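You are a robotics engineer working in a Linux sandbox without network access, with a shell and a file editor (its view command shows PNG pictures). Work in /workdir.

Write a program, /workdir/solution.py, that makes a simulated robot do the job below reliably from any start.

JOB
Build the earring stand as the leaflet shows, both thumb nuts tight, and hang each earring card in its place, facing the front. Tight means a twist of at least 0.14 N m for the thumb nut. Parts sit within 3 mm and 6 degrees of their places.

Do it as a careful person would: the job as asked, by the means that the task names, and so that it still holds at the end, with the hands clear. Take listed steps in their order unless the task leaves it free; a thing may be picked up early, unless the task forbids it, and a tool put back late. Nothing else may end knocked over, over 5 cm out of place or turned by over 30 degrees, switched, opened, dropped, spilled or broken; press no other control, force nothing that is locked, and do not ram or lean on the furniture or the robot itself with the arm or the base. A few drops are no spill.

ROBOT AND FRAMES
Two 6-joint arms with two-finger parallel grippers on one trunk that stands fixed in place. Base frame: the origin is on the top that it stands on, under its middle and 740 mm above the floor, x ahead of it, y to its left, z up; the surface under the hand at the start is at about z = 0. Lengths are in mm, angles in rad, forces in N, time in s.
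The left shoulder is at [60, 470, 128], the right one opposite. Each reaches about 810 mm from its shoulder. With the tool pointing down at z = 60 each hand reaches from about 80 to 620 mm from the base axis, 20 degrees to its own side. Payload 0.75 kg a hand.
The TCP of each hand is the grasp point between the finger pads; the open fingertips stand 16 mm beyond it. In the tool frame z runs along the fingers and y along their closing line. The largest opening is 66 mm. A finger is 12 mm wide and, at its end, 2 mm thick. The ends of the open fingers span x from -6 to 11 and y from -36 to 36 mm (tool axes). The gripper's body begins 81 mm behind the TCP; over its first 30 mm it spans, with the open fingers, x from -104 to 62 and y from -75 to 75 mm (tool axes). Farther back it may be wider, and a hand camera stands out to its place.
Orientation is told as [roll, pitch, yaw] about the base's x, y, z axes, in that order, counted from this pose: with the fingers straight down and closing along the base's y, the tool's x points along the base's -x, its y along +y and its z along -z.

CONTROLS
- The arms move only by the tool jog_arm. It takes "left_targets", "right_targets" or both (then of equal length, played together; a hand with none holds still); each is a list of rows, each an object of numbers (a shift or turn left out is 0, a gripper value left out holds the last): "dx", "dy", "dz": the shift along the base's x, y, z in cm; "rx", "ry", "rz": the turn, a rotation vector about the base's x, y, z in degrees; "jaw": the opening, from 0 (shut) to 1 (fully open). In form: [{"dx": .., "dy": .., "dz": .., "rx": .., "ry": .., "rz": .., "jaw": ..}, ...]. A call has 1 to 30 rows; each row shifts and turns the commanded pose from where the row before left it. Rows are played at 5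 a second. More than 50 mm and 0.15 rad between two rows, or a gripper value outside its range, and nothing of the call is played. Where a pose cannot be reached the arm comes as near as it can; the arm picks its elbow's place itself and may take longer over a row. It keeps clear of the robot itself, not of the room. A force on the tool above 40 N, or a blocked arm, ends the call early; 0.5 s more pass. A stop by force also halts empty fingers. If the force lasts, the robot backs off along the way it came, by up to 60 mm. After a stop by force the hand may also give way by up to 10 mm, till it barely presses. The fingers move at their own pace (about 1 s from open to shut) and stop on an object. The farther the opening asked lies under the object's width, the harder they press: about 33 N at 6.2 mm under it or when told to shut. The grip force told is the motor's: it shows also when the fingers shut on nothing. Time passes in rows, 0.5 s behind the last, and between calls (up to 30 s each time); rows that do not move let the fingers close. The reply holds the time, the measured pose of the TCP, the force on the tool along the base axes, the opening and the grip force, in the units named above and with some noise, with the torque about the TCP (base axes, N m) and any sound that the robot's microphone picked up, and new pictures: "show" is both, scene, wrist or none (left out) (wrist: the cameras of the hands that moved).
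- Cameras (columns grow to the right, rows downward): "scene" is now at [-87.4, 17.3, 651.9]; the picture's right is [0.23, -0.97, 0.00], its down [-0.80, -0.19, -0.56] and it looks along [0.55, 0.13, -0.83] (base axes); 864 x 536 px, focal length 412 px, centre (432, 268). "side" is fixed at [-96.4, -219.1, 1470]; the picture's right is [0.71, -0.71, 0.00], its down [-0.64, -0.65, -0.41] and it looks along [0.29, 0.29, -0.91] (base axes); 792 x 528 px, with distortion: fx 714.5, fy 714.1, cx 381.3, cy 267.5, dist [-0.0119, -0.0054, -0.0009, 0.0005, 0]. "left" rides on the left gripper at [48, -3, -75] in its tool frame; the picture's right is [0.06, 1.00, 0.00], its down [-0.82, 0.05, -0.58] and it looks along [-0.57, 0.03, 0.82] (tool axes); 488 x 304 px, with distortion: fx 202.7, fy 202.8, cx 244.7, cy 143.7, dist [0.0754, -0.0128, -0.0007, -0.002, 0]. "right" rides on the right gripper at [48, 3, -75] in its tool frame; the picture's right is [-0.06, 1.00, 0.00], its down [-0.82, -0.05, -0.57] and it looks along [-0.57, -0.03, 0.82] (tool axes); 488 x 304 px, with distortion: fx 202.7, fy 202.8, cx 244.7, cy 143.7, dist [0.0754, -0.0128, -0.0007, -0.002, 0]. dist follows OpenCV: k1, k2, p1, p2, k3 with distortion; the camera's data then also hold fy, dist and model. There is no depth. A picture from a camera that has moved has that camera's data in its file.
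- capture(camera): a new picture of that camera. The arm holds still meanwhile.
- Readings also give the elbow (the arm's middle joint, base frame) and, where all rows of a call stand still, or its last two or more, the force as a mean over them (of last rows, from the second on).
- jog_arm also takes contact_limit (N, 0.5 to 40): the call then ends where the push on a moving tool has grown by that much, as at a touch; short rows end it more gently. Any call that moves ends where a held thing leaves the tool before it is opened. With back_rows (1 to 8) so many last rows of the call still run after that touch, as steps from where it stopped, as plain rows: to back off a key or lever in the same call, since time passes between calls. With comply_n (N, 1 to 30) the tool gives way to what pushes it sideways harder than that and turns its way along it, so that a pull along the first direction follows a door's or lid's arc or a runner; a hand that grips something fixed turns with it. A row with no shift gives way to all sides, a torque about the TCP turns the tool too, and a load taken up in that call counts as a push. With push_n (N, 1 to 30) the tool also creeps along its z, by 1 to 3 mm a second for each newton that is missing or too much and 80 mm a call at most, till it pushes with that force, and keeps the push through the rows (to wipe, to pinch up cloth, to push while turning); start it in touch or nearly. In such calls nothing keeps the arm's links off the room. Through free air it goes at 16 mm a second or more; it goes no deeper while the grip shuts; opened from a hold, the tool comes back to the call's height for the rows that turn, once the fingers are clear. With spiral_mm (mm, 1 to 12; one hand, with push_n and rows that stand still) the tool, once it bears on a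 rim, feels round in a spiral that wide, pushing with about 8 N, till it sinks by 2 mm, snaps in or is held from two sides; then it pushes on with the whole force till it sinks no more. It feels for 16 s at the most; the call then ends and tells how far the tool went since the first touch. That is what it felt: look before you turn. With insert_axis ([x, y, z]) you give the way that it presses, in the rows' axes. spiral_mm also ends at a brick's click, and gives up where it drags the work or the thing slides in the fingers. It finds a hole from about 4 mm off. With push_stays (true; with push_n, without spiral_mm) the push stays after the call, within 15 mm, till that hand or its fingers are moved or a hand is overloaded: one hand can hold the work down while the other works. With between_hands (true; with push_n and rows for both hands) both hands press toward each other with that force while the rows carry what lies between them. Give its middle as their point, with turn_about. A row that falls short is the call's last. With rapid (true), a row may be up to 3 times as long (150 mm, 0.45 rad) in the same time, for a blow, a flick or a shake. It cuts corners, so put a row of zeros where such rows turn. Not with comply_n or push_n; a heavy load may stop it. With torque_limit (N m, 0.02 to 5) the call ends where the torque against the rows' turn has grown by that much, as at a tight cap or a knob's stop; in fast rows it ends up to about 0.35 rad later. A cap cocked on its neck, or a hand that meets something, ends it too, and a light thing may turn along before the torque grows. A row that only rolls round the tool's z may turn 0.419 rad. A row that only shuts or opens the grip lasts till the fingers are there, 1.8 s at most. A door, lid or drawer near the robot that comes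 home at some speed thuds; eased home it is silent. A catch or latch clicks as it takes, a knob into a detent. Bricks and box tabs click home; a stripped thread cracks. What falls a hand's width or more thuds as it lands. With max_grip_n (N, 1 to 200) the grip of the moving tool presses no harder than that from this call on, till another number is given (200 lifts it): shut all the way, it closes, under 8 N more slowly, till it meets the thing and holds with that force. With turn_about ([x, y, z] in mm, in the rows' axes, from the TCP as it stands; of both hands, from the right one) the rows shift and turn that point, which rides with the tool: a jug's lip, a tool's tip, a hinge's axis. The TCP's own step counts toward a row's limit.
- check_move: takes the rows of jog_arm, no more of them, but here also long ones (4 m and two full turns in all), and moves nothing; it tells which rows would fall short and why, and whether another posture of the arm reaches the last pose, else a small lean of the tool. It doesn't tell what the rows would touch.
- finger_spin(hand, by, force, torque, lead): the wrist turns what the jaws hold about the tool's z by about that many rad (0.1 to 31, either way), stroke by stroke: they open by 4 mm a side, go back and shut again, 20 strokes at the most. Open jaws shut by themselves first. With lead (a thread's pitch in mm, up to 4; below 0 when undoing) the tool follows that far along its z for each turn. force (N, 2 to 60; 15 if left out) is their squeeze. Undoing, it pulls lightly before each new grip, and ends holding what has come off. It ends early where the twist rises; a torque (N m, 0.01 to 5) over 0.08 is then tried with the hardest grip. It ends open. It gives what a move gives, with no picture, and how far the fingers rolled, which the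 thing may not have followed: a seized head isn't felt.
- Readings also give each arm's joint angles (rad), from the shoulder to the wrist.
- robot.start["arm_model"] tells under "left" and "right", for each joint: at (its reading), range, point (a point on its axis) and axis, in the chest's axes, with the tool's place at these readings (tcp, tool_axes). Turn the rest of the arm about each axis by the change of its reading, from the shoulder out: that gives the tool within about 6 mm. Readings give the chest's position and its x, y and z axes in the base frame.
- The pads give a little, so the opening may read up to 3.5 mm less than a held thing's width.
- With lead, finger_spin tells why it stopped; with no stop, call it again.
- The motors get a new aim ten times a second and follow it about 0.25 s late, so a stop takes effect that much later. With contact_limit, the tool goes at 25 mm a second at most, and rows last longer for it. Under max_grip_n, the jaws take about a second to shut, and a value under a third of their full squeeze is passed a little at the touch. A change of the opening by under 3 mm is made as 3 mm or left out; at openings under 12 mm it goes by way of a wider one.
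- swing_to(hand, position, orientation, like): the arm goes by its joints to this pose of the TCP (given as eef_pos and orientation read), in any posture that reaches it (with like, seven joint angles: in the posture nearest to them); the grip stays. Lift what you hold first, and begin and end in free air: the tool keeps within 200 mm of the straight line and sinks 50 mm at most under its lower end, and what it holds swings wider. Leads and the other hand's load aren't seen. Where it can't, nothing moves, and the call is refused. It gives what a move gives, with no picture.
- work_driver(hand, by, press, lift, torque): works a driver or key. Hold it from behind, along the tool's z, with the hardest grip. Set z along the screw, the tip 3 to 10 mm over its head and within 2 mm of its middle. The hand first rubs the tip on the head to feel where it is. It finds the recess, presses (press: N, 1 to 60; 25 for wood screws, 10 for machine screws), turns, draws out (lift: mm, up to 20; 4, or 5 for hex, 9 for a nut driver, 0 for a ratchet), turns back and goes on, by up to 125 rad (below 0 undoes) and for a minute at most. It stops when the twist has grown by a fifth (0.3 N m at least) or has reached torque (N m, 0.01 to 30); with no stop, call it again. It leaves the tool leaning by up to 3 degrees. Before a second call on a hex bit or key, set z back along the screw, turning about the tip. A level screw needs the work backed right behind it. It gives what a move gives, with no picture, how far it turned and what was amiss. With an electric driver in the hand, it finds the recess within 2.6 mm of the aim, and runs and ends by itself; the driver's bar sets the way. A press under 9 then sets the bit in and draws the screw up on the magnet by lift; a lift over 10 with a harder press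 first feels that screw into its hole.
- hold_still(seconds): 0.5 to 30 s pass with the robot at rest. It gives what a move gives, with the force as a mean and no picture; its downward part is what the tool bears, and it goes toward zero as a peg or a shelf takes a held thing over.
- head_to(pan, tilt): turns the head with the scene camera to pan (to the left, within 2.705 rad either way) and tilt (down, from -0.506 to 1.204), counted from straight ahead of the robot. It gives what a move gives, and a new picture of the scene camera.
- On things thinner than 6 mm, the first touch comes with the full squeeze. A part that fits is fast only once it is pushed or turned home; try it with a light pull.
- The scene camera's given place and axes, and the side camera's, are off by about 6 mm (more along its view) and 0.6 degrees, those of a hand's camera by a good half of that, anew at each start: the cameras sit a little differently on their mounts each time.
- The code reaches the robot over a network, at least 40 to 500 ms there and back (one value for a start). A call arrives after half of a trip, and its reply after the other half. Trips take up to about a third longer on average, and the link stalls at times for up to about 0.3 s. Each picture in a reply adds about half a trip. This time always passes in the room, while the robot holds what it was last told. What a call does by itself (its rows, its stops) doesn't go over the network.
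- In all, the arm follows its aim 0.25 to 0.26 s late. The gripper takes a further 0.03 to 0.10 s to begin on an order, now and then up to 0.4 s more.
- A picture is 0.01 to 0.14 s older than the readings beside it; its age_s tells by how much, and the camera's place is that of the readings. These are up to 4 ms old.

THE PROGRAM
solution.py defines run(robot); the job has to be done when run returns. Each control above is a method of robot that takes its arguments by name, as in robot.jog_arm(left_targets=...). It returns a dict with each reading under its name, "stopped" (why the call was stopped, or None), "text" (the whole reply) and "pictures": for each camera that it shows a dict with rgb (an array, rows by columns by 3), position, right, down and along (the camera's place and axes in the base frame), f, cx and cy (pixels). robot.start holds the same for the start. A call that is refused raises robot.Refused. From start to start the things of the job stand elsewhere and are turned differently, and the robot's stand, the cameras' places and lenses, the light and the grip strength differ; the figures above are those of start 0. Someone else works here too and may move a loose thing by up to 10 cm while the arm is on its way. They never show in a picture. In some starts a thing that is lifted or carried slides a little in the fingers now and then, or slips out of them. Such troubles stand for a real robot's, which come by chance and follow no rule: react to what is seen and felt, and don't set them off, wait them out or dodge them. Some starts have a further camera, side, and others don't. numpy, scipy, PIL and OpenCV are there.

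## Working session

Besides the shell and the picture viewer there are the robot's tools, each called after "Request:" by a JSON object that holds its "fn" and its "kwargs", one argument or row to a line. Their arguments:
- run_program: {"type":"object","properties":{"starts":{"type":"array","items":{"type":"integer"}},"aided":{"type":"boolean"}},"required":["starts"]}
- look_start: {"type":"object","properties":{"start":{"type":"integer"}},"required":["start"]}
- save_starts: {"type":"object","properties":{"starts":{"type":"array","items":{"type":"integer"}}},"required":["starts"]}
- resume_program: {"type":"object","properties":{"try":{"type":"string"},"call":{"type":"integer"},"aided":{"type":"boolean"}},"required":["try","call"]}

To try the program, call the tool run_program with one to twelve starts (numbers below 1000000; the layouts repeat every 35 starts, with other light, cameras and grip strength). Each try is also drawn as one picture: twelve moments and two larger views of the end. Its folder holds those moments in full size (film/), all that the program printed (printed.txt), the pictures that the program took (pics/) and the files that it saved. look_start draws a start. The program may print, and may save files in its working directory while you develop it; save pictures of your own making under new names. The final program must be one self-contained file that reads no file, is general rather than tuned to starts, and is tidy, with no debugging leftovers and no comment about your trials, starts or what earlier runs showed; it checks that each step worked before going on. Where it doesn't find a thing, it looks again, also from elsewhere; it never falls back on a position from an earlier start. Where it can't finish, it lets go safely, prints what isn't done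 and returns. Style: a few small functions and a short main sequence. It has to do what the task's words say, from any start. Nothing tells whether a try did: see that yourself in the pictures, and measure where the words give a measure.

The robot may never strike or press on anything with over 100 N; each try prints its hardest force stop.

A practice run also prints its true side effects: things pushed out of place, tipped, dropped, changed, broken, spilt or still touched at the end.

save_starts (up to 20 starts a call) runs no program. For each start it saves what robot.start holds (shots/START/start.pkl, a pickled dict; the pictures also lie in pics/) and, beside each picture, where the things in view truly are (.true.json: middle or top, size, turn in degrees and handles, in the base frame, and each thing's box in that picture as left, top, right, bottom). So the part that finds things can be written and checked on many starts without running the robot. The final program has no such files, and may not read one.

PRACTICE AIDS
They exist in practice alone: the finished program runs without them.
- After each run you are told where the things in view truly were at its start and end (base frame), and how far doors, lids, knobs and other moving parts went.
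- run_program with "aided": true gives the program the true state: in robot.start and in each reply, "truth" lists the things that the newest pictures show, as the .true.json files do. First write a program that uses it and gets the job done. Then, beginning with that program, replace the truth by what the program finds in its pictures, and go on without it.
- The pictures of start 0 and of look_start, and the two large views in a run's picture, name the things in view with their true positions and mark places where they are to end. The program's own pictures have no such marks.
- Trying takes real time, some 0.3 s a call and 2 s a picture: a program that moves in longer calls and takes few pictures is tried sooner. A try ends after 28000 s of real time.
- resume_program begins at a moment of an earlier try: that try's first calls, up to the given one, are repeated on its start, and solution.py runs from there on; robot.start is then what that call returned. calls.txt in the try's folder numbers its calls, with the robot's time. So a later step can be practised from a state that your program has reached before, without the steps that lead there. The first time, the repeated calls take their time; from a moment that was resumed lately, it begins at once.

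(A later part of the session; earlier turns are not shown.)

View /workdir/v/a.png

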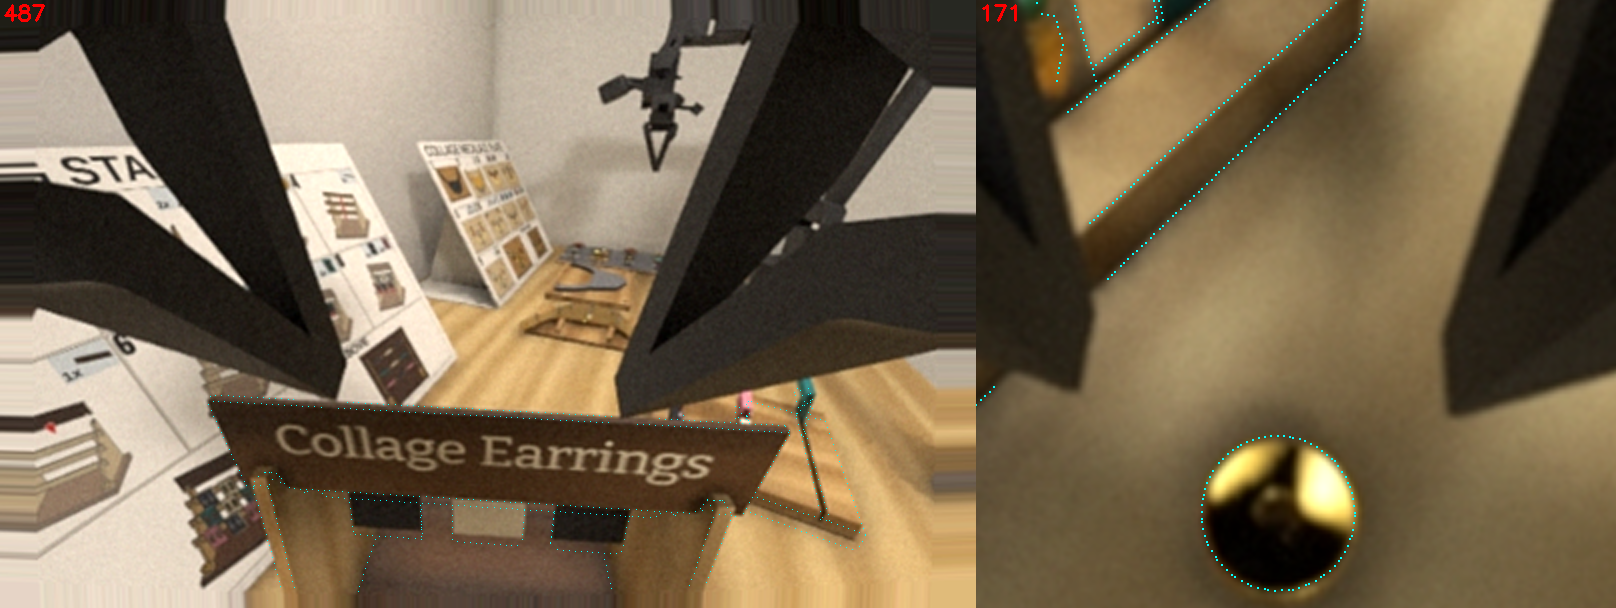

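```bash
cd /workdir; wc -l src/*.py; cat src/p_main.py; cat src/j_bars.py
```

```text
  125 src/a_geom.py
  102 src/b_parts.py
  185 src/c_view.py
   71 src/c_wsearch.py
  194 src/d_arm.py
   78 src/e_world.py
  231 src/f_cell.py
  102 src/g_survey.py
   45 src/h_sides.py
  120 src/i_nuts.py
   92 src/j_bars.py
   75 src/k_tray.py
   89 src/l_cards.py
  203 src/m_search.py
  185 src/n_vise.py
  163 src/p_main.py
 2060 total
# ---------------------------------------------------------------- the job

def fit_side(cell, side, x):
    bring_upright(cell, side)
    if side.frame != "tool":
        take_side(cell, side)
        park_vise(cell)
    seat_side(cell, side, x)


def fit_nut(cell, nut, x):
    if nut.frame != "stand":
        bring_upright(cell, nut)
        if nut.frame != "tool":
            take_nut(cell, nut)
        start_nut(cell, nut, x)
    if not tighten_nut(cell, nut, x):
        print("Not done: a thumb nut slips in the fingers before it is tight")


def fit_bar(cell, bar):
    for _ in range(4):
        bring_upright(cell, bar)
        if bar.frame != "tool":
            bar.at, grip, bar.seat = bar_grip(cell, bar)
            take_bar(cell, bar, grip)
            park_vise(cell)
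        seat_bar(cell, bar)
        if bar_is_seated(cell, bar):
            bar.at = bar.seat
            return
    raise Trouble(f"the {bar.name} does not sit in both notches")


def fit_card(cell, card):
    for _ in range(5):
        bring_upright(cell, card)
        if card.frame != "tool":
            take_card(cell, card, card_grip(cell, card))
            park_vise(cell)
        hang_card(cell, card)
        cell.track("stand")
        if card_is_hung(cell, card, 1.7):
            return
    raise Trouble(f"the {card.name} card does not hang in its place")


def straighten_row(cell, cards, depth=4):
    for card in cards:
        set_card_back(cell, card, depth)


def check_row(cell, cards):
    """Sees to it that a row of cards hangs in place and straight."""
    for depth in (5.5, 7, 7, 7):
        amiss, leans = stray_cards(cell, cards), [tilt(card.at) for card in cards]
        if not amiss and np.median(leans) < 3.5 and max(leans) < 5.5:
            return
        for card in amiss:
            attempt(cell, fit_card, card)
        straighten_row(cell, cards, depth)
    print("Not done: a row of cards may not hang straight")


def check_sign(cell, sign):
    """Sees to it that the sign is down in its notches and upright."""
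    if sign.frame != "stand" or sign.sought_at is not None or not bar_is_seated(cell, sign):
        fit_bar(cell, sign)
    for _ in range(4):
        if sign_is_upright(cell, sign):
            return
        straighten_sign(cell, sign)
    print("Not done: the sign may not stand upright")


def regroup(cell, part, again):
    """After a trouble: looks round, and notes whether the part has to be sought or to be gripped anew."""
    here = cell.world.where()[:3, 3]
    if part and part.frame == "tool" and cell.arm.width < 0.5:
        part.frame, part.at = part.taken_from
        back = cell.middle(part) - here
        part.sought_at = here + unit(back) * min(norm(back), 110)
    cell.go(cell.world.where() @ pose((0, 0, -25)))
    cell.right.grip(0 if cell.right.width < 10 else cell.right.width)
    if 0.5 < cell.right.width < 10:
        look_closely(cell, part, [])
        return
    cell.travel(pose((300, 300, 300)) @ DOWN)
    park_vise(cell)
    look_round(cell)
    if not part or part.sought_at is not None or (part.name, part.frame) == ("nut", "stand"):
        return
    if part.frame != "tool" and (again or part.frame not in World.FLAT):
        part.sought_at = cell.middle(part)
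    elif again and not part.askew:
        part.askew = True
        if part.name != "nut":
            find_vise(cell, passing(part, inv(part.at), cell.arm.width)[2])


class Failure(Exception):
    """A step has been tried as often as is of use."""


def attempt(cell, step, *arguments):
    """Does a step; after a trouble, takes stock and tries again."""
    part = arguments[0] if arguments and isinstance(arguments[0], Part) else None
    for k in range(6):
        try:
            if k:
                regroup(cell, part, k > 1)
            return step(cell, *arguments)
        except (Trouble, cell.robot.Refused) as trouble:
            reason = trouble
            print("Trouble:", trouble)
    raise Failure(reason)


def let_go(cell):
    """Puts down what the hands hold and takes them out of the way."""
    for part in cell.held():
        set_down(cell, part)
    cell.travel(pose(ASIDE) @ DOWN, jaw=66)
    if 0.5 < cell.right.width < 10:
        cell.right.swing(pose((220, -20, 230)) @ DOWN, None)
        cell.right.send([row(np.r_[0, 0, -10, 0, 0, 0])] * 20, contact_limit=4)
        cell.right.grip(66)
        clear_view(cell.right, PARKED)
    park_vise(cell)


def steps(cell):
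    """The job in the leaflet's order: what each step is called, its function and its arguments."""
    sides, sign, cards = (SIDE_X, -SIDE_X), cell.named("sign")[0], {colour: cell.named(colour) for colour in CARDS}
    bars = cell.named("rail") + [sign]
    rows = {k: [cards[colour].pop(0) for colour in CARD_ROWS[k]] for k in (2, 1, 0)}
    job = [*[("a side", fit_side, side, x) for side, x in zip(cell.named("side"), sides)],
           *[("a thumb nut", fit_nut, nut, x) for nut, x in zip(cell.named("nut"), sides)],
           *[("a " + bar.name, fit_bar, bar) for bar in bars], ("fetching the tray", fetch_tray)]
    for bar, (y, z) in zip(bars, NOTCHES):
        bar.seat = pose((0, y, TOP + z - 14))
    for k, hung in rows.items():
        for column, card in enumerate(hung):
            card.seat = card_seat(column, k)
            job.append((f"a {card.name} card", fit_card, card))
        job += [("straightening a row", straighten_row, hung), ("checking a row", check_row, hung)]
        job += [("checking the sign", check_sign, sign)] * (k == 2)
    job += [("putting the tray back", return_tray), *[("checking a row", check_row, rows[k]) for k in (2, 1)]]
    return job + [("checking the sign", check_sign, sign), ("clearing the hands", let_go)]


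def run(robot):
    cell, job = Cell(robot), [("the whole job",)]
    try:
        survey(cell)
        job = steps(cell)
        while job:
            attempt(cell, *job[0][1:])
            job.pop(0)
    except (Trouble, Failure, robot.Refused) as reason:
        print(f"Not done: {', '.join(step[0] for step in job)} ({reason})")
        with suppress(Trouble, robot.Refused):
            let_go(cell)
HALF_TURN = pose(rpy=(0, 0, 180))


def inspect(cell, point, azimuths=(90, -90), distance=170):
    """Looks at a point of the stand from the front or from the back, whichever is easier."""
    views = [cell.world.where("stand") @ looking_at(np.array(point), distance, azimuth + aside, elevation)
             for azimuth in azimuths for aside, elevation in ((0, 45), (20, 45), (-20, 45), (0, 55), (0, 65))]
    cell.travel(cell.easiest(views, 66, [0, 1, 1, 2, 4] * len(azimuths)), jaw=66)
    cell.track("stand")


def bar_grip(cell, bar):
    """The easiest way to take a bar by its middle and to seat it: its pose, the grip and its place, either way round."""
    relief, ways = cell.relief([part for part in cell.parts if part.name in ("rack", "rail", "sign")]), []
    for pitch in (0, -6, 6, -12, 12, -18, 18, -24, 24):
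        grip = hand_at((0, 0, 8 if bar.name == "rail" else 23), 180, pitch)
        taking = [(cell.awkwardness(cell.where(bar) @ m @ grip, 0, relief), m) for m in (np.eye(4), HALF_TURN)]
        seating = [(cell.awkwardness(cell.world.where("stand") @ raised(bar.seat @ m @ grip, 20), 0, relief), m)
                   for m in (np.eye(4), HALF_TURN)]
        (a, turn), (b, way) = (min(marks, key=lambda mark: mark[0]) for marks in (taking, seating))
        ways.append((a + b + abs(pitch) / 4, bar.at @ turn, grip, bar.seat @ way))
    return min(ways, key=lambda way: way[0])[1:]


def take_bar(cell, bar, grip):
    """Looks at one end of an upright bar, then takes it by the middle, keeping a little off the sign in the rack."""
    def at(x, height):
        return cell.world.where(bar.frame) @ pose((1, 0, height)) @ bar.at @ pose((x, 0, 0)) @ grip

    cell.travel(at(55, 30), jaw=11)
    cell.track(bar.frame)
    if not cell.locate(bar, spread((2.5, 0.4, 0.3), (2, 0.1, 0.2)), 0.4):
        raise Trouble(f"the {bar.name} is not where it was")
    cell.go(at(0, 30))
    cell.track(bar.frame)
    cell.settle(at(0, bar.shape.points[:, 2].max() / 2 + 7), 1.3)
    cell.settle(at(0, 0), 2)
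    cell.seize(bar, 2.3)
    cell.go(raised(cell.world.where(), 22))


def seat_bar(cell, bar):
    """Sets the bar down beside its notches and draws it across them until it has dropped in."""
    def at(*offset):
        return cell.carrying(bar, cell.world.where("stand") @ bar.seat @ pose(offset))

    def height():
        return (inv(bar.seat) @ cell.within(bar, "stand"))[2, 3]

    cell.travel(at(40, -4, 32))
    cell.track("stand")
    for _ in range(4):
        cell.go(at(0, -4, 26))
        cell.track("stand")
        cell.settle(at(0, -4, 20), 1.2)
        cell.go(at(0, -4, 13), at(3, -4, 11), at(-3, -4, 9), at(0, -4, 6), speed=2, pressing=True)
        beside = height()
        cell.go(*[at(0, y, beside - down) for y, down in ((-4, 0.5), (5, 1), (-5, 2), (5, 3), (-4, 4.5), (2, 6))],
                at(0, 0, beside - 10), speed=2, pressing=True)
        if height() < max(beside - 5.5, 1.5):
            break
    else:
        raise Trouble(f"the {bar.name} does not go into its notches")
    cell.go(at(0, 0, height()), pressing=True)
    cell.release(bar, 14, "stand", bar.seat)
    cell.go(raised(cell.world.where(), 35))


def bar_is_seated(cell, bar):
    inspect(cell, place(bar.seat, (0, 0, 10)))
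    if not cell.locate(bar, spread((1.5, 1, 4), (2, 2, 0.5))):
        raise Trouble(f"the {bar.name} is not on the stand")
    return place(inv(bar.seat) @ bar.at, [(SIDE_X, 0, 0), (-SIDE_X, 0, 0)])[:, 2].max() < 2.5


def sign_is_upright(cell, sign):
    sign.at = sign.seat
    inspect(cell, place(sign.seat, (0, 0, 20)))
    return cell.locate(sign, moved(spread((1, 0.5, 0.5), (4, 0.3, 0.3)), pose((0, 0, 6)))) and tilt(sign.at) < 3.5


def straighten_sign(cell, sign):
    """The sign can stay leaning in its notches; a grip on its top sets it upright."""
    grips = [sign.seat @ hand_at((0, 0, 39), yaw, pitch) for yaw in (0, 180) for pitch in (0, -10, 10, -20, 20)]
    stand = cell.world.where("stand")
    grip = inv(stand) @ cell.easiest([stand @ grip for grip in grips], 20, [0, 1, 1, 2, 2] * 2, [sign])
    cell.travel(raised(stand @ grip, 20), jaw=20)
    cell.track("stand")
    cell.settle(cell.world.where("stand") @ grip, 1)
    cell.arm.grip(0)
    cell.arm.grip(20)
    cell.go(raised(cell.world.where(), 20))
```

```bash
cd /workdir; cat src/d_arm.py src/e_world.py src/f_cell.py
```

```text
# ---------------------------------------------------------------- the arm

DOWN = np.diag([-1., 1, -1, 1])
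CAMERA = pose((48, -3, -75)) @ from_vec(np.r_[0, 0, 0, np.radians([-28.06, -26.44, 83.61])])
TIP = pose((-4, 0, -15.3))  # from between the fingertips to the TCP
JOINTS = [0, 1, 3, 4, 5, 6]
BANDS = np.radians([0.2, 0.5, 0.4, 0.1, 0.12, 0.25])  # how far each joint stops short of its aim


class Trouble(Exception):
    """A step did not work."""


class Arm:
    """Moves an arm along paths of joint angles. It learns how far the joints sag and lag, and aims ahead by that."""

    def __init__(self, robot, hand):
        self.robot, self.hand = robot, hand
        model = robot.start["arm_model"][hand]
        chest = np.array(robot.start["chest position"])
        self.zero, self.range = np.array(model["at"])[JOINTS], np.array(model["range"])[JOINTS]
        self.axes, self.points = unit(np.array(model["axis"])[JOINTS]), np.array(model["point"])[JOINTS] + chest
        self.home = pose(model["tcp"] + chest)
        self.home[:3, :3] = Rotation.from_matrix(np.array(model["tool_axes"]).T).as_matrix()
        self.shoulder = self.points[1]
        self.read(robot.start)
        self.lag = np.r_[np.zeros(6), np.radians([1, 0.5]), BANDS]
        self.doubt = np.diag(np.r_[np.zeros(6), np.radians([0.4, 0.3]), BANDS / 3] ** 2)
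        self.restart()

    def chain(self, q):
        """The tool's pose at these joint angles, and how it shifts and turns with each of them."""
        r, t, axes, points = np.eye(3), np.zeros(3), [], []
        for axis, point, angle in zip(self.axes, self.points, q - self.zero):
            axes.append(r @ axis)
            points.append(r @ point + t)
            turn = cv2.Rodrigues(axis * angle)[0]
            r, t = r @ turn, t + r @ (point - turn @ point)
        m = np.eye(4)
        m[:3, :3], m[:3, 3] = r @ self.home[:3, :3], r @ self.home[:3, 3] + t
        return m, np.c_[np.cross(axes, m[:3, 3] - np.array(points)), axes].T

    def bearing(self, point):
        return np.arctan2(*(point - self.shoulder)[1::-1])

    def posture(self, tool, q=None):
        """The joint angles for a pose: those nearest to q, or else with the elbow up."""
        if q is None:
            swing = self.bearing(tool[:3, 3])
            q = np.array([swing, 0.3, 1.3, 0, 1.5, swing - turn_about_z(tool @ DOWN)])
            q[[0, 5]] *= self.axes[0, 2]
        for _ in range(14):
            m, jacobian = self.chain(q)
            step = np.linalg.solve(jacobian, difference(tool, m))
            q = q + step * min(1, 0.5 / max(abs(step).max(), 1e-9))
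            if abs(step).max() < 2e-3:
                return np.r_[q[:5], wrap(q[5])]
        raise Trouble("a pose is out of the arm's reach")

    def read(self, reply):
        self.reply, self.width = reply, reply[self.hand + "_grip_width"]
        tool = pose(reply[self.hand + "_eef_pos"], np.degrees(reply[self.hand + "_orientation"])) @ DOWN
        self.q = np.array(reply[self.hand + "_joint angles"])[JOINTS]
        if self.q[2] > 0.3:  # a stretched arm's pose tells little about its joints
            with suppress(Trouble):
                self.q = self.posture(tool, self.q)

    def paced(self, waypoints, speed):
        """Joint angles, row by row, that lead through the waypoints, easing in and out."""
        waypoints = np.array([self.goal, *waypoints])
        places = np.array([self.chain(q)[0][:3, 3] for q in waypoints])
        times = np.maximum(norm(np.diff(places, axis=0), axis=1) / speed, abs(np.diff(waypoints, axis=0)).max(1) / 0.125)
        times = np.r_[0, np.cumsum(times + 1e-6)]
        count = int(np.ceil(times[-1] + min(times[-1], 2)))
        pace = np.minimum(np.minimum(np.arange(count) + 1, count - np.arange(count)), 3)
        return np.array([np.interp(np.cumsum(pace) / pace.sum() * times[-1], times, j) for j in waypoints.T]).T

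    def lags(self, q):
        """What each figure of the lag adds to the joints' aim: an offset of the command, sag and friction."""
        tool, jacobian = self.chain(q)
        axes, sag = np.eye(6), np.zeros((6, 2))
        axes[3:, 3:], sag[1, 0], sag[2, 1] = tool[:3, :3], jacobian[2, 1] / 500, jacobian[2, 2] / 300
        return np.c_[np.linalg.solve(jacobian, axes), sag, np.diag(self.way)]

    def restart(self):
        """At first, and after a stop, the arm is aimed about where it is."""
        self.goal, self.way, self.missed = self.q, np.zeros(6), np.zeros(6)
        self.lag[:6], self.doubt[:6], self.doubt[:, :6] = 0, 0, 0
        self.doubt[:6, :6] = spread(2.5, 0.7)
        self.command = self.chain(self.q + self.lags(self.q) @ self.lag)[0]

    def rows(self, path, nudge=0):
        """The rows that take the arm's goal along a path."""
        rows = []
        for q in path:
            moving = abs(q - self.goal) > 8e-4
            self.goal, self.way = np.where(moving, q, self.goal), np.where(moving, np.sign(q - self.goal), self.way)
            before, self.command = self.command, self.chain(self.goal + self.lags(self.goal) @ self.lag + nudge)[0]
            step = difference(self.command, before)
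            parts = int(max(norm(step[:3]) / 49, norm(step[3:]) / 0.148)) + 1
            rows += [row(step / parts) for _ in range(parts)]
        return rows

    def roll(self, angle, rate):
        """The rows that turn the last joint alone to this angle, by rate degrees each."""
        turn = self.chain(self.goal + self.lags(self.goal)[:, 6:] @ self.lag[6:])[1][3:, 5] * (angle - self.goal[5])
        self.command[:3, :3] = Rotation.from_rotvec(turn).as_matrix() @ self.command[:3, :3]
        self.goal, count = np.r_[self.goal[:5], angle], int(norm(turn) / np.radians(rate)) + 1
        return [row(np.r_[0, 0, 0, turn / count]) for _ in range(count)]

    def relax(self):
        """The rows that leave the arm resting where it is, pulling in no direction."""
        self.goal, self.way = self.q, np.zeros(6)
        return self.rows([self.q])

    def send(self, rows, **options):
        """Plays rows; tells whether they ran to their end."""
        rows = rows + [{}]
        for k in range(0, len(rows), 30):
            self.read(self.robot.jog_arm(**{self.hand + "_targets": rows[k:k + 30]}, **options))
            if self.reply["stopped"]:
                self.restart()
                return False
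        return True

    def follow(self, path, jaw=None, pressing=False, nudge=0):
        """Plays a path. When pressing, the aim stays beyond where the tool has come to rest."""
        start, rows = self.q, self.rows(path, nudge) or [{}]
        if jaw is not None:
            rows[len(rows) // 2].update(opening(jaw))
        if not self.send(rows):
            raise Trouble("a move was cut short: " + self.reply["stopped"])
        if not pressing:
            self.missed, h = wrap(self.goal - self.q), self.lags(self.goal)
            noise = np.where(abs(self.q - start) > 0.01, 0.0035, 0.01) + np.maximum(abs(self.missed) - 0.02, 0)
            gain = self.doubt @ h.T @ inv(h @ self.doubt @ h.T + np.diag(noise ** 2))
            self.lag, self.doubt = self.lag + gain @ (self.missed + nudge), self.doubt - gain @ h @ self.doubt
            self.doubt[:6, :6] += spread(0.15, 0.03)
            self.goal = self.q

    def swing(self, tool, like):
        """Goes by the joints to a pose, in a posture like the given one."""
        turns = Rotation.from_matrix((tool @ DOWN)[:3, :3]).as_euler("xyz")
        self.read(self.robot.swing_to(hand=self.hand, position=tool[:3, 3].tolist(), orientation=turns.tolist(),
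                                      like=np.insert(self.posture(tool, like), 2, 0).tolist()))
        self.restart()

    def grip(self, width, force=200):
        self.send([opening(width)], max_grip_n=force)

    def twist(self):
        """The torque against a clockwise turn of the fingers."""
        return -self.chain(self.q)[0][:3, 2] @ self.reply[self.hand + "_torque"]


def row(step):
    return dict(zip(("dx", "dy", "dz", "rx", "ry", "rz"), np.r_[step[:3] / 10, np.degrees(step[3:])].tolist()))


def opening(width):
    return {"jaw": min(width / 66, 1.)}


def difference(a, b):
    """The shift and the turn, along the base's axes, that take pose b to pose a."""
    return np.r_[a[:3, 3] - b[:3, 3], Rotation.from_matrix(a[:3, :3] @ b[:3, :3].T).as_rotvec()]


def turn_about_z(m):
    return np.arctan2(m[1, 0], m[0, 0])


def upright(m):
    return pose(m[:3, 3], (0, 0, np.degrees(turn_about_z(m))))


def tilt(m):
    """By how many degrees a pose's z axis leans."""
    return np.degrees(np.arccos(np.clip(m[2, 2], -1, 1)))


def wrap(angle):
    return (angle + np.pi) % (2 * np.pi) - np.pi


def hand_at(tips, yaw=0, pitch=0, roll=0):
    """The tool's pose with the fingertips at a point, pointing down; at yaw 0 its camera is on the -x side."""
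    return pose(tips, (roll, pitch, yaw)) @ DOWN @ TIP


def raised(m, height):
    return pose((0, 0, height)) @ m


# ---------------------------------------------------------------- where things are

class World:
    """A Kalman filter over the errors of the arm's readings, the hand camera's mount and the places of
    the frames that hold the parts. Every fit in a hand picture refines all of them."""

    OFFSET, FLEX, SHIFT, MOUNT, PLAY = slice(0, 6), slice(6, 8), slice(8, 11), slice(11, 17), slice(17, 26)
    FLAT = ("stand", "rack", "tray")  # these lie on the table; the right hand and a stray part may be turned any way
    FRAMES = {name: slice(26 + 6 * k, 32 + 6 * k) for k, name in enumerate(FLAT + ("vise", "stray"))}
    PLAY_SIZE = np.r_[np.radians([0.1, 0.1, 0.15, 0.4, 0.3, 0.2]), 0.5, 0.5, 0.7]

    def __init__(self, arm):
        self.arm, self.x, self.seen_at, self.origins = arm, np.zeros(56), arm.q, {}
        self.cov = np.diag(np.r_[np.radians([1.5, 1.5, 2, 2, 3, 3, 0.5, 0.5]), [2] * 3, [3] * 3,
                                 np.radians([0.5] * 3), self.PLAY_SIZE, [0] * 30] ** 2)

    def put(self, name, m, mm, deg):
        s = self.FRAMES[name]
        self.origins[name] = raised(upright(m), -m[2, 3]) if name in self.FLAT else m
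        self.x[s], self.cov[s], self.cov[:, s] = 0, 0, 0
        self.loosen(name, mm, deg)

    def loosen(self, name, mm, deg):
        s = self.FRAMES[name]
        self.cov[s, s] += spread((mm, mm, 0), (0, 0, deg)) if name in self.FLAT else spread(mm, deg)

    def error(self, q, x):
        flex = np.r_[0, x[self.FLEX] * (np.sin(q[1]), np.sin(q[1] + q[2]) - 1), 0, 0, 0]
        return x[self.OFFSET] + x[self.PLAY][:6] + flex

    def shift(self, x):
        return pose(x[self.SHIFT] + x[self.PLAY][6:])

    def tool_at(self, q, x=None):
        x = self.x if x is None else x
        return self.shift(x) @ self.arm.chain(q + self.error(q, x))[0]

    def joints(self, tool):
        """What the joints read when the tool truly is at this pose."""
        q = self.arm.posture(inv(self.shift(self.x)) @ tool)
        q -= self.error(q - self.error(q, self.x), self.x)
        if q[2] < 0.36 or (q[:5] < self.arm.range[:5, 0]).any() or (q[:5] > self.arm.range[:5, 1] - 0.02).any():
            raise Trouble("a pose is out of the arm's reach")
        return np.r_[q[:5], wrap(q[5])]

    def where(self, name="tool", x=None):
        x = self.x if x is None else x
        if name == "table":
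            return np.eye(4)
        if name in self.FRAMES:
            return self.origins[name] @ from_vec(x[self.FRAMES[name]])
        tool = self.tool_at(self.arm.q, x)
        return tool if name == "tool" else tool @ from_vec(x[self.MOUNT]) @ CAMERA

    def seen(self, name, x=None):
        return inv(self.where("camera", x)) @ self.where(name, x)

    def forget_play(self):
        keep = np.ones(len(self.x))
        keep[self.PLAY] = 0.97 * np.exp(-abs(self.arm.q - self.seen_at).max() / 0.4)
        self.x, self.cov, self.seen_at = self.x * keep, self.cov * np.outer(keep, keep), self.arm.q
        self.cov[self.PLAY, self.PLAY] += np.diag((1 - keep[self.PLAY] ** 2) * self.PLAY_SIZE ** 2)

    def doubt(self, name):
        guess = self.seen(name)
        h = np.array([to_vec(inv(guess) @ self.seen(name, self.x + d)) for d in np.eye(len(self.x)) * 1e-5]).T * 1e5
        return guess, h, h @ self.cov @ h.T + spread(0.1, 0.04)

    def observe(self, view, name, shape, others, least):
        guess, h, cov = self.doubt(name)
        fit = Fit(view, shape, guess, cov, others)
        if fit.share >= least:
            gain = self.cov @ h.T @ inv(cov)
            self.x = self.x + gain @ to_vec(inv(guess) @ fit.pose)
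            self.cov = self.cov - gain @ (cov - fit.cov) @ gain.T
        return fit.share


# ---------------------------------------------------------------- the hand among the parts

class Part:
    """A thing with its pose in a frame: the stand, the rack, the tray, the table or the tool."""

    def __init__(self, name, shape, frame, at=np.eye(4)):
        self.name, self.shape, self.frame, self.at = name, shape, frame, at
        self.seat, self.taken_from, self.sought_at, self.askew = None, None, None, False


class Relief:
    """The height of (shape, pose) pairs as seen from above, on a grid."""

    CORNER, STEP, SIZE = np.array([-100, -400]), 2, np.array([430, 630])

    def __init__(self, bodies):
        height = np.zeros(self.SIZE, np.float32)
        for shape, m in bodies:
            for corners, normal, _ in shape.faces:
                corners, n = place(m, corners), m[:3, :3] @ normal
                grid = (corners[:, :2] - self.CORNER) / self.STEP
                (i0, j0), (i1, j1) = np.clip([grid.min(0), grid.max(0) + 2], 0, self.SIZE).astype(int)
                if n[2] > 0.03 and i1 > i0 and j1 > j0:
                    inside = np.zeros((i1 - i0, j1 - j0), np.uint8)
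                    cv2.fillPoly(inside, [np.rint((grid - (i0, j0))[:, ::-1] * 16).astype(np.int32)], 1, shift=4)
                    i, j = np.ogrid[i0:i1, j0:j1]
                    z = corners[0, 2] - ((i - grid[0, 0]) * n[0] + (j - grid[0, 1]) * n[1]) * self.STEP / n[2]
                    np.maximum(height[i, j], np.minimum(z, corners[:, 2].max()) * inside, out=height[i0:i1, j0:j1])
        self.maps = {0: height}

    def under(self, points, margin=0):
        """The greatest height within the margin of each point."""
        if margin not in self.maps:
            disc = cv2.getStructuringElement(cv2.MORPH_ELLIPSE, (margin // self.STEP * 2 + 1,) * 2)
            self.maps[margin] = cv2.dilate(self.maps[0], disc)
        grid = np.clip(np.rint((points[..., :2] - self.CORNER) / self.STEP), 0, self.SIZE - 1).astype(int)
        return self.maps[margin][grid[..., 0], grid[..., 1]]

    def lift(self, points, margin=0):
        """How far the points must rise to be above everything within the margin."""
        return (self.under(points, margin) - points[..., 2]).max(-1)


class Cell:
    """The left arm, which does the work, its camera, the right arm and all the parts."""

    def __init__(self, robot):
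        self.robot, self.arm, self.right = robot, Arm(robot, "left"), Arm(robot, "right")
        self.world, self.parts, self.view, self.tray_trail = World(self.arm), [], None, []

    def add(self, *part):
        self.parts.append(Part(*part))
        return self.parts[-1]

    def named(self, name):
        return [part for part in self.parts if part.name == name]

    def where(self, part):
        return self.world.where(part.frame) @ part.at

    def middle(self, part):
        return place(self.where(part), part.shape.middle)

    def within(self, part, frame):
        return inv(self.world.where(frame)) @ self.where(part)

    def hand_over(self, part, frame):
        part.at, part.frame = self.within(part, frame), frame

    def bodies(self, parts):
        frames = {frame: self.world.seen(frame) for frame in {part.frame for part in parts}}
        return [(fingers(self.arm.width), self.world.seen("tool"))] + [(p.shape, frames[p.frame] @ p.at) for p in parts]

    def look(self, *frames):
        """Takes a hand picture and refines the places of these frames."""
        self.view = View(self.robot.capture(camera="left")["pictures"]["left"])
        self.world.forget_play()
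        for frame in frames:
            self.observe(frame)

    def picture(self):
        """The last hand picture, with the camera's place as it is now known."""
        self.view.pose = self.world.where("camera")
        return self.view

    def observe(self, frame, slack=0, least=0.45):
        """Refines a frame's place from the last picture, seeking also farther off; tells how well it was seen."""
        world, before, results = self.world, (self.world.x, self.world.cov), []
        if frame == "tool":
            return world.observe(self.picture(), frame, fingers(self.arm.width, RUBBER), [], least)
        firm = [part for part in self.parts if part.frame == frame and (frame == "stray" or part.name not in CARDS)]
        shape = sum((part.shape.at(part.at) for part in firm), Shape())
        others = self.bodies([part for part in self.parts if part not in firm])
        for mm, toll in ((slack, 0), (4, 0.03), (10, 0.06)):
            world.x, world.cov = (array.copy() for array in before)
            world.loosen(frame, mm, mm * 0.4)
            results.append((world.observe(self.picture(), frame, shape, others, least + toll) - toll, world.x, world.cov))
        share, world.x, world.cov = max(results, key=lambda result: result[0])
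        return share

    def track(self, frame):
        """Takes a hand picture in which this frame has to be found."""
        self.look()
        if self.observe(frame, 1.5, 0.38) < 0.38:
            raise Trouble(f"the {frame} is not where it was")

    def seize(self, part, width, slack=1.5, force=200):
        """Shuts the fingers on a part that is this thick; if the right hand holds it, that lets go."""
        opened = self.arm.width
        self.arm.grip(0, force)
        if abs(self.arm.width - width) > slack:
            self.arm.grip(opened)
            raise Trouble(f"the {part.name} is not between the fingers")
        if self.right.width < 10:
            self.right.grip(40)
        part.taken_from, part.askew = (part.frame, part.at), False
        self.hand_over(part, "tool")

    def release(self, part, width, frame, at):
        self.arm.grip(width)
        part.frame, part.at = frame, at

    def locate(self, part, cov, least=0.45, guesses=()):
        """Refines a part's pose within its frame from the last picture; if it fits badly, further guesses are tried."""
        frame, others = self.world.seen(part.frame), self.bodies([p for p in self.parts if p is not part])
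        best = Fit(self.picture(), part.shape, frame @ part.at, cov, others)
        for guess in guesses if best.share < 0.55 else ():
            fit = Fit(self.view, part.shape, frame @ guess, cov, others)
            best = fit if fit.share > max(best.share + 0.04, 0.48) else best
        if best.share >= least:
            part.at = inv(frame) @ best.pose
        return best.share >= least

    def locate_held(self, part, least=0.4, swivel=21):
        """A held part can slide and swivel between the pads."""
        slips = [inv(TIP) @ pose((0, 0, out), (0, turn, 0)) @ TIP @ part.at
                 for turn in sorted(range(-swivel, swivel + 1, 7), key=abs) for out in (0, 5)[:1 + (abs(turn) < 25)]]
        return self.locate(part, moved(spread((2, 0.4, 2), (1, 2.5, 0.7)), inv(part.at) @ inv(TIP)), least, slips[1:])

    def straight(self, target, end):
        """Poses along the straight way from the arm's goal to a target with the joint angles end."""
        start, here = self.arm.goal, self.world.tool_at(self.arm.goal)[:3, 3]
        count = int(max(norm(target[:3, 3] - here) / 20, abs(end - start).max() / 0.2)) + 1
        poses = []
        for share in np.linspace(0, 1, count + 1):
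            poses.append(self.world.tool_at(start + share * (end - start)))
            poses[-1][:3, 3] = here + share * (target[:3, 3] - here)
        return poses

    def leaning(self, tool):
        """The pose itself or, where it is out of reach, with the fingers leant outward; and its joint angles."""
        tips = tool @ inv(TIP)
        axis = unit(np.cross(tips[:3, 3] - self.arm.shoulder, (0, 0, 1)))
        for lean in np.radians(np.arange(0, 40, 3)):
            leant = from_vec(np.r_[0, 0, 0, axis * lean]) @ tips
            leant[:3, 3] = tips[:3, 3]
            try:
                return leant @ TIP, self.world.joints(leant @ TIP)
            except Trouble:
                continue
        raise Trouble("a pose is out of the arm's reach")

    def play(self, poses, speed, **options):
        path = np.array([self.arm.goal] + [self.leaning(m)[1] for m in poses])
        path[:, 5] = np.clip(np.unwrap(path[:, 5]), *(self.arm.range[5] * 0.997))
        self.arm.follow(self.arm.paced(path[1:], speed), **options)

    def go(self, *targets, speed=15, **options):
        """Short straight moves through the targets."""
        poses = [self.world.tool_at(self.arm.goal)]
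        for target in targets:
            start, step = poses[-1], to_vec(inv(poses[-1]) @ target)
            count = int(max(norm(step[:3]) / 20, norm(step[3:]) / 0.2)) + 1
            poses += [start @ from_vec(step * (k + 1) / count) for k in range(count)]
        self.play(poses[1:], speed, **options)

    def settle(self, target, mm):
        """Goes to the target, and again until the tool rests within about mm of it."""
        nudge = 0
        for leeway in (1, 1, 1.3, 1.6, 2):
            self.go(target, nudge=nudge)
            if norm(difference(target, self.world.where())[:3] * (1, 1, 0.6)) < mm * leeway:
                return
            nudge = nudge + np.clip(0.4 * self.arm.missed, -0.003, 0.003)
        if self.world.where()[2, 3] > target[2, 3] + 8:
            raise Trouble("the hand is blocked")

    def relief(self, but=()):
        return Relief([(p.shape, self.where(p)) for p in self.parts if p.frame != "tool" and p not in but])

    def held(self):
        return [part for part in self.parts if part.frame == "tool"]

    def cleared(self, poses, width=0):
        """These poses, raised as far as the hand and its load need to be well above everything."""
        load = [place(part.at, part.shape.points) for part in self.held()]
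        hand, relief = np.concatenate([hand_points(max(self.arm.width, width)), *load]), self.relief()
        return [raised(m, max(relief.lift(place(m, hand), 26) + 18, 0)) for m in poses]

    def travel(self, target, jaw=None, **options):
        """Goes to the target over everything that stands in the way: straight up, across, straight down."""
        poses = self.straight(*self.leaning(target))
        need = np.array(self.cleared(poses, jaw or 0))[:, 2, 3]
        need = np.maximum(need, np.maximum(np.r_[need[1:], 0], np.r_[0, need[:-1]]))
        need = np.minimum(np.maximum.accumulate(need), np.maximum.accumulate(need[::-1])[::-1])
        up, down = ([raised(poses[k], z) for z in np.arange(0, need[k] - poses[k][2, 3], 25)] for k in (0, -1))
        across = [raised(m, z - m[2, 3]) for m, z in zip(poses, need)]
        self.play(up[1:] + across + down[::-1], 38, jaw=jaw, **options)

    def awkwardness(self, tool, width, relief):
        """A mark for a pose: the lean that it needs, a wrist near its limit and a lack of room count against it."""
        try:
            leant, q = self.leaning(tool)
        except Trouble:
            return 100
        cramped = sum(weight * (relief.lift(points, margin) + margin / 2 > 0)
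                      for points in (place(leant, fingers(width).points), place(leant, PALM.points))
                      for margin, weight in ((0, 4), (2, 2), (4, 1), (8, 1), (12, 1), (18, 1)))
        strained = 12 * max(0.65 - q[2], 0) + 40 * max(abs(q[5]) - 2.8, 0) + abs(q[5]) / 9
        at_mast = max(45 - norm(place(leant, PALM.points)[:, :2], axis=1).min(), 0)
        return np.degrees(norm(difference(leant, tool)[3:])) + 3 * cramped + strained + at_mast

    def easiest(self, tools, width, marks=0, but=()):
        relief = self.relief(but)
        return tools[np.argmin(np.array([self.awkwardness(tool, width, relief) for tool in tools]) + marks)]

    def carrying(self, part, target):
        """The tool's pose that puts the held part at the target."""
        return target @ inv(part.at)
```

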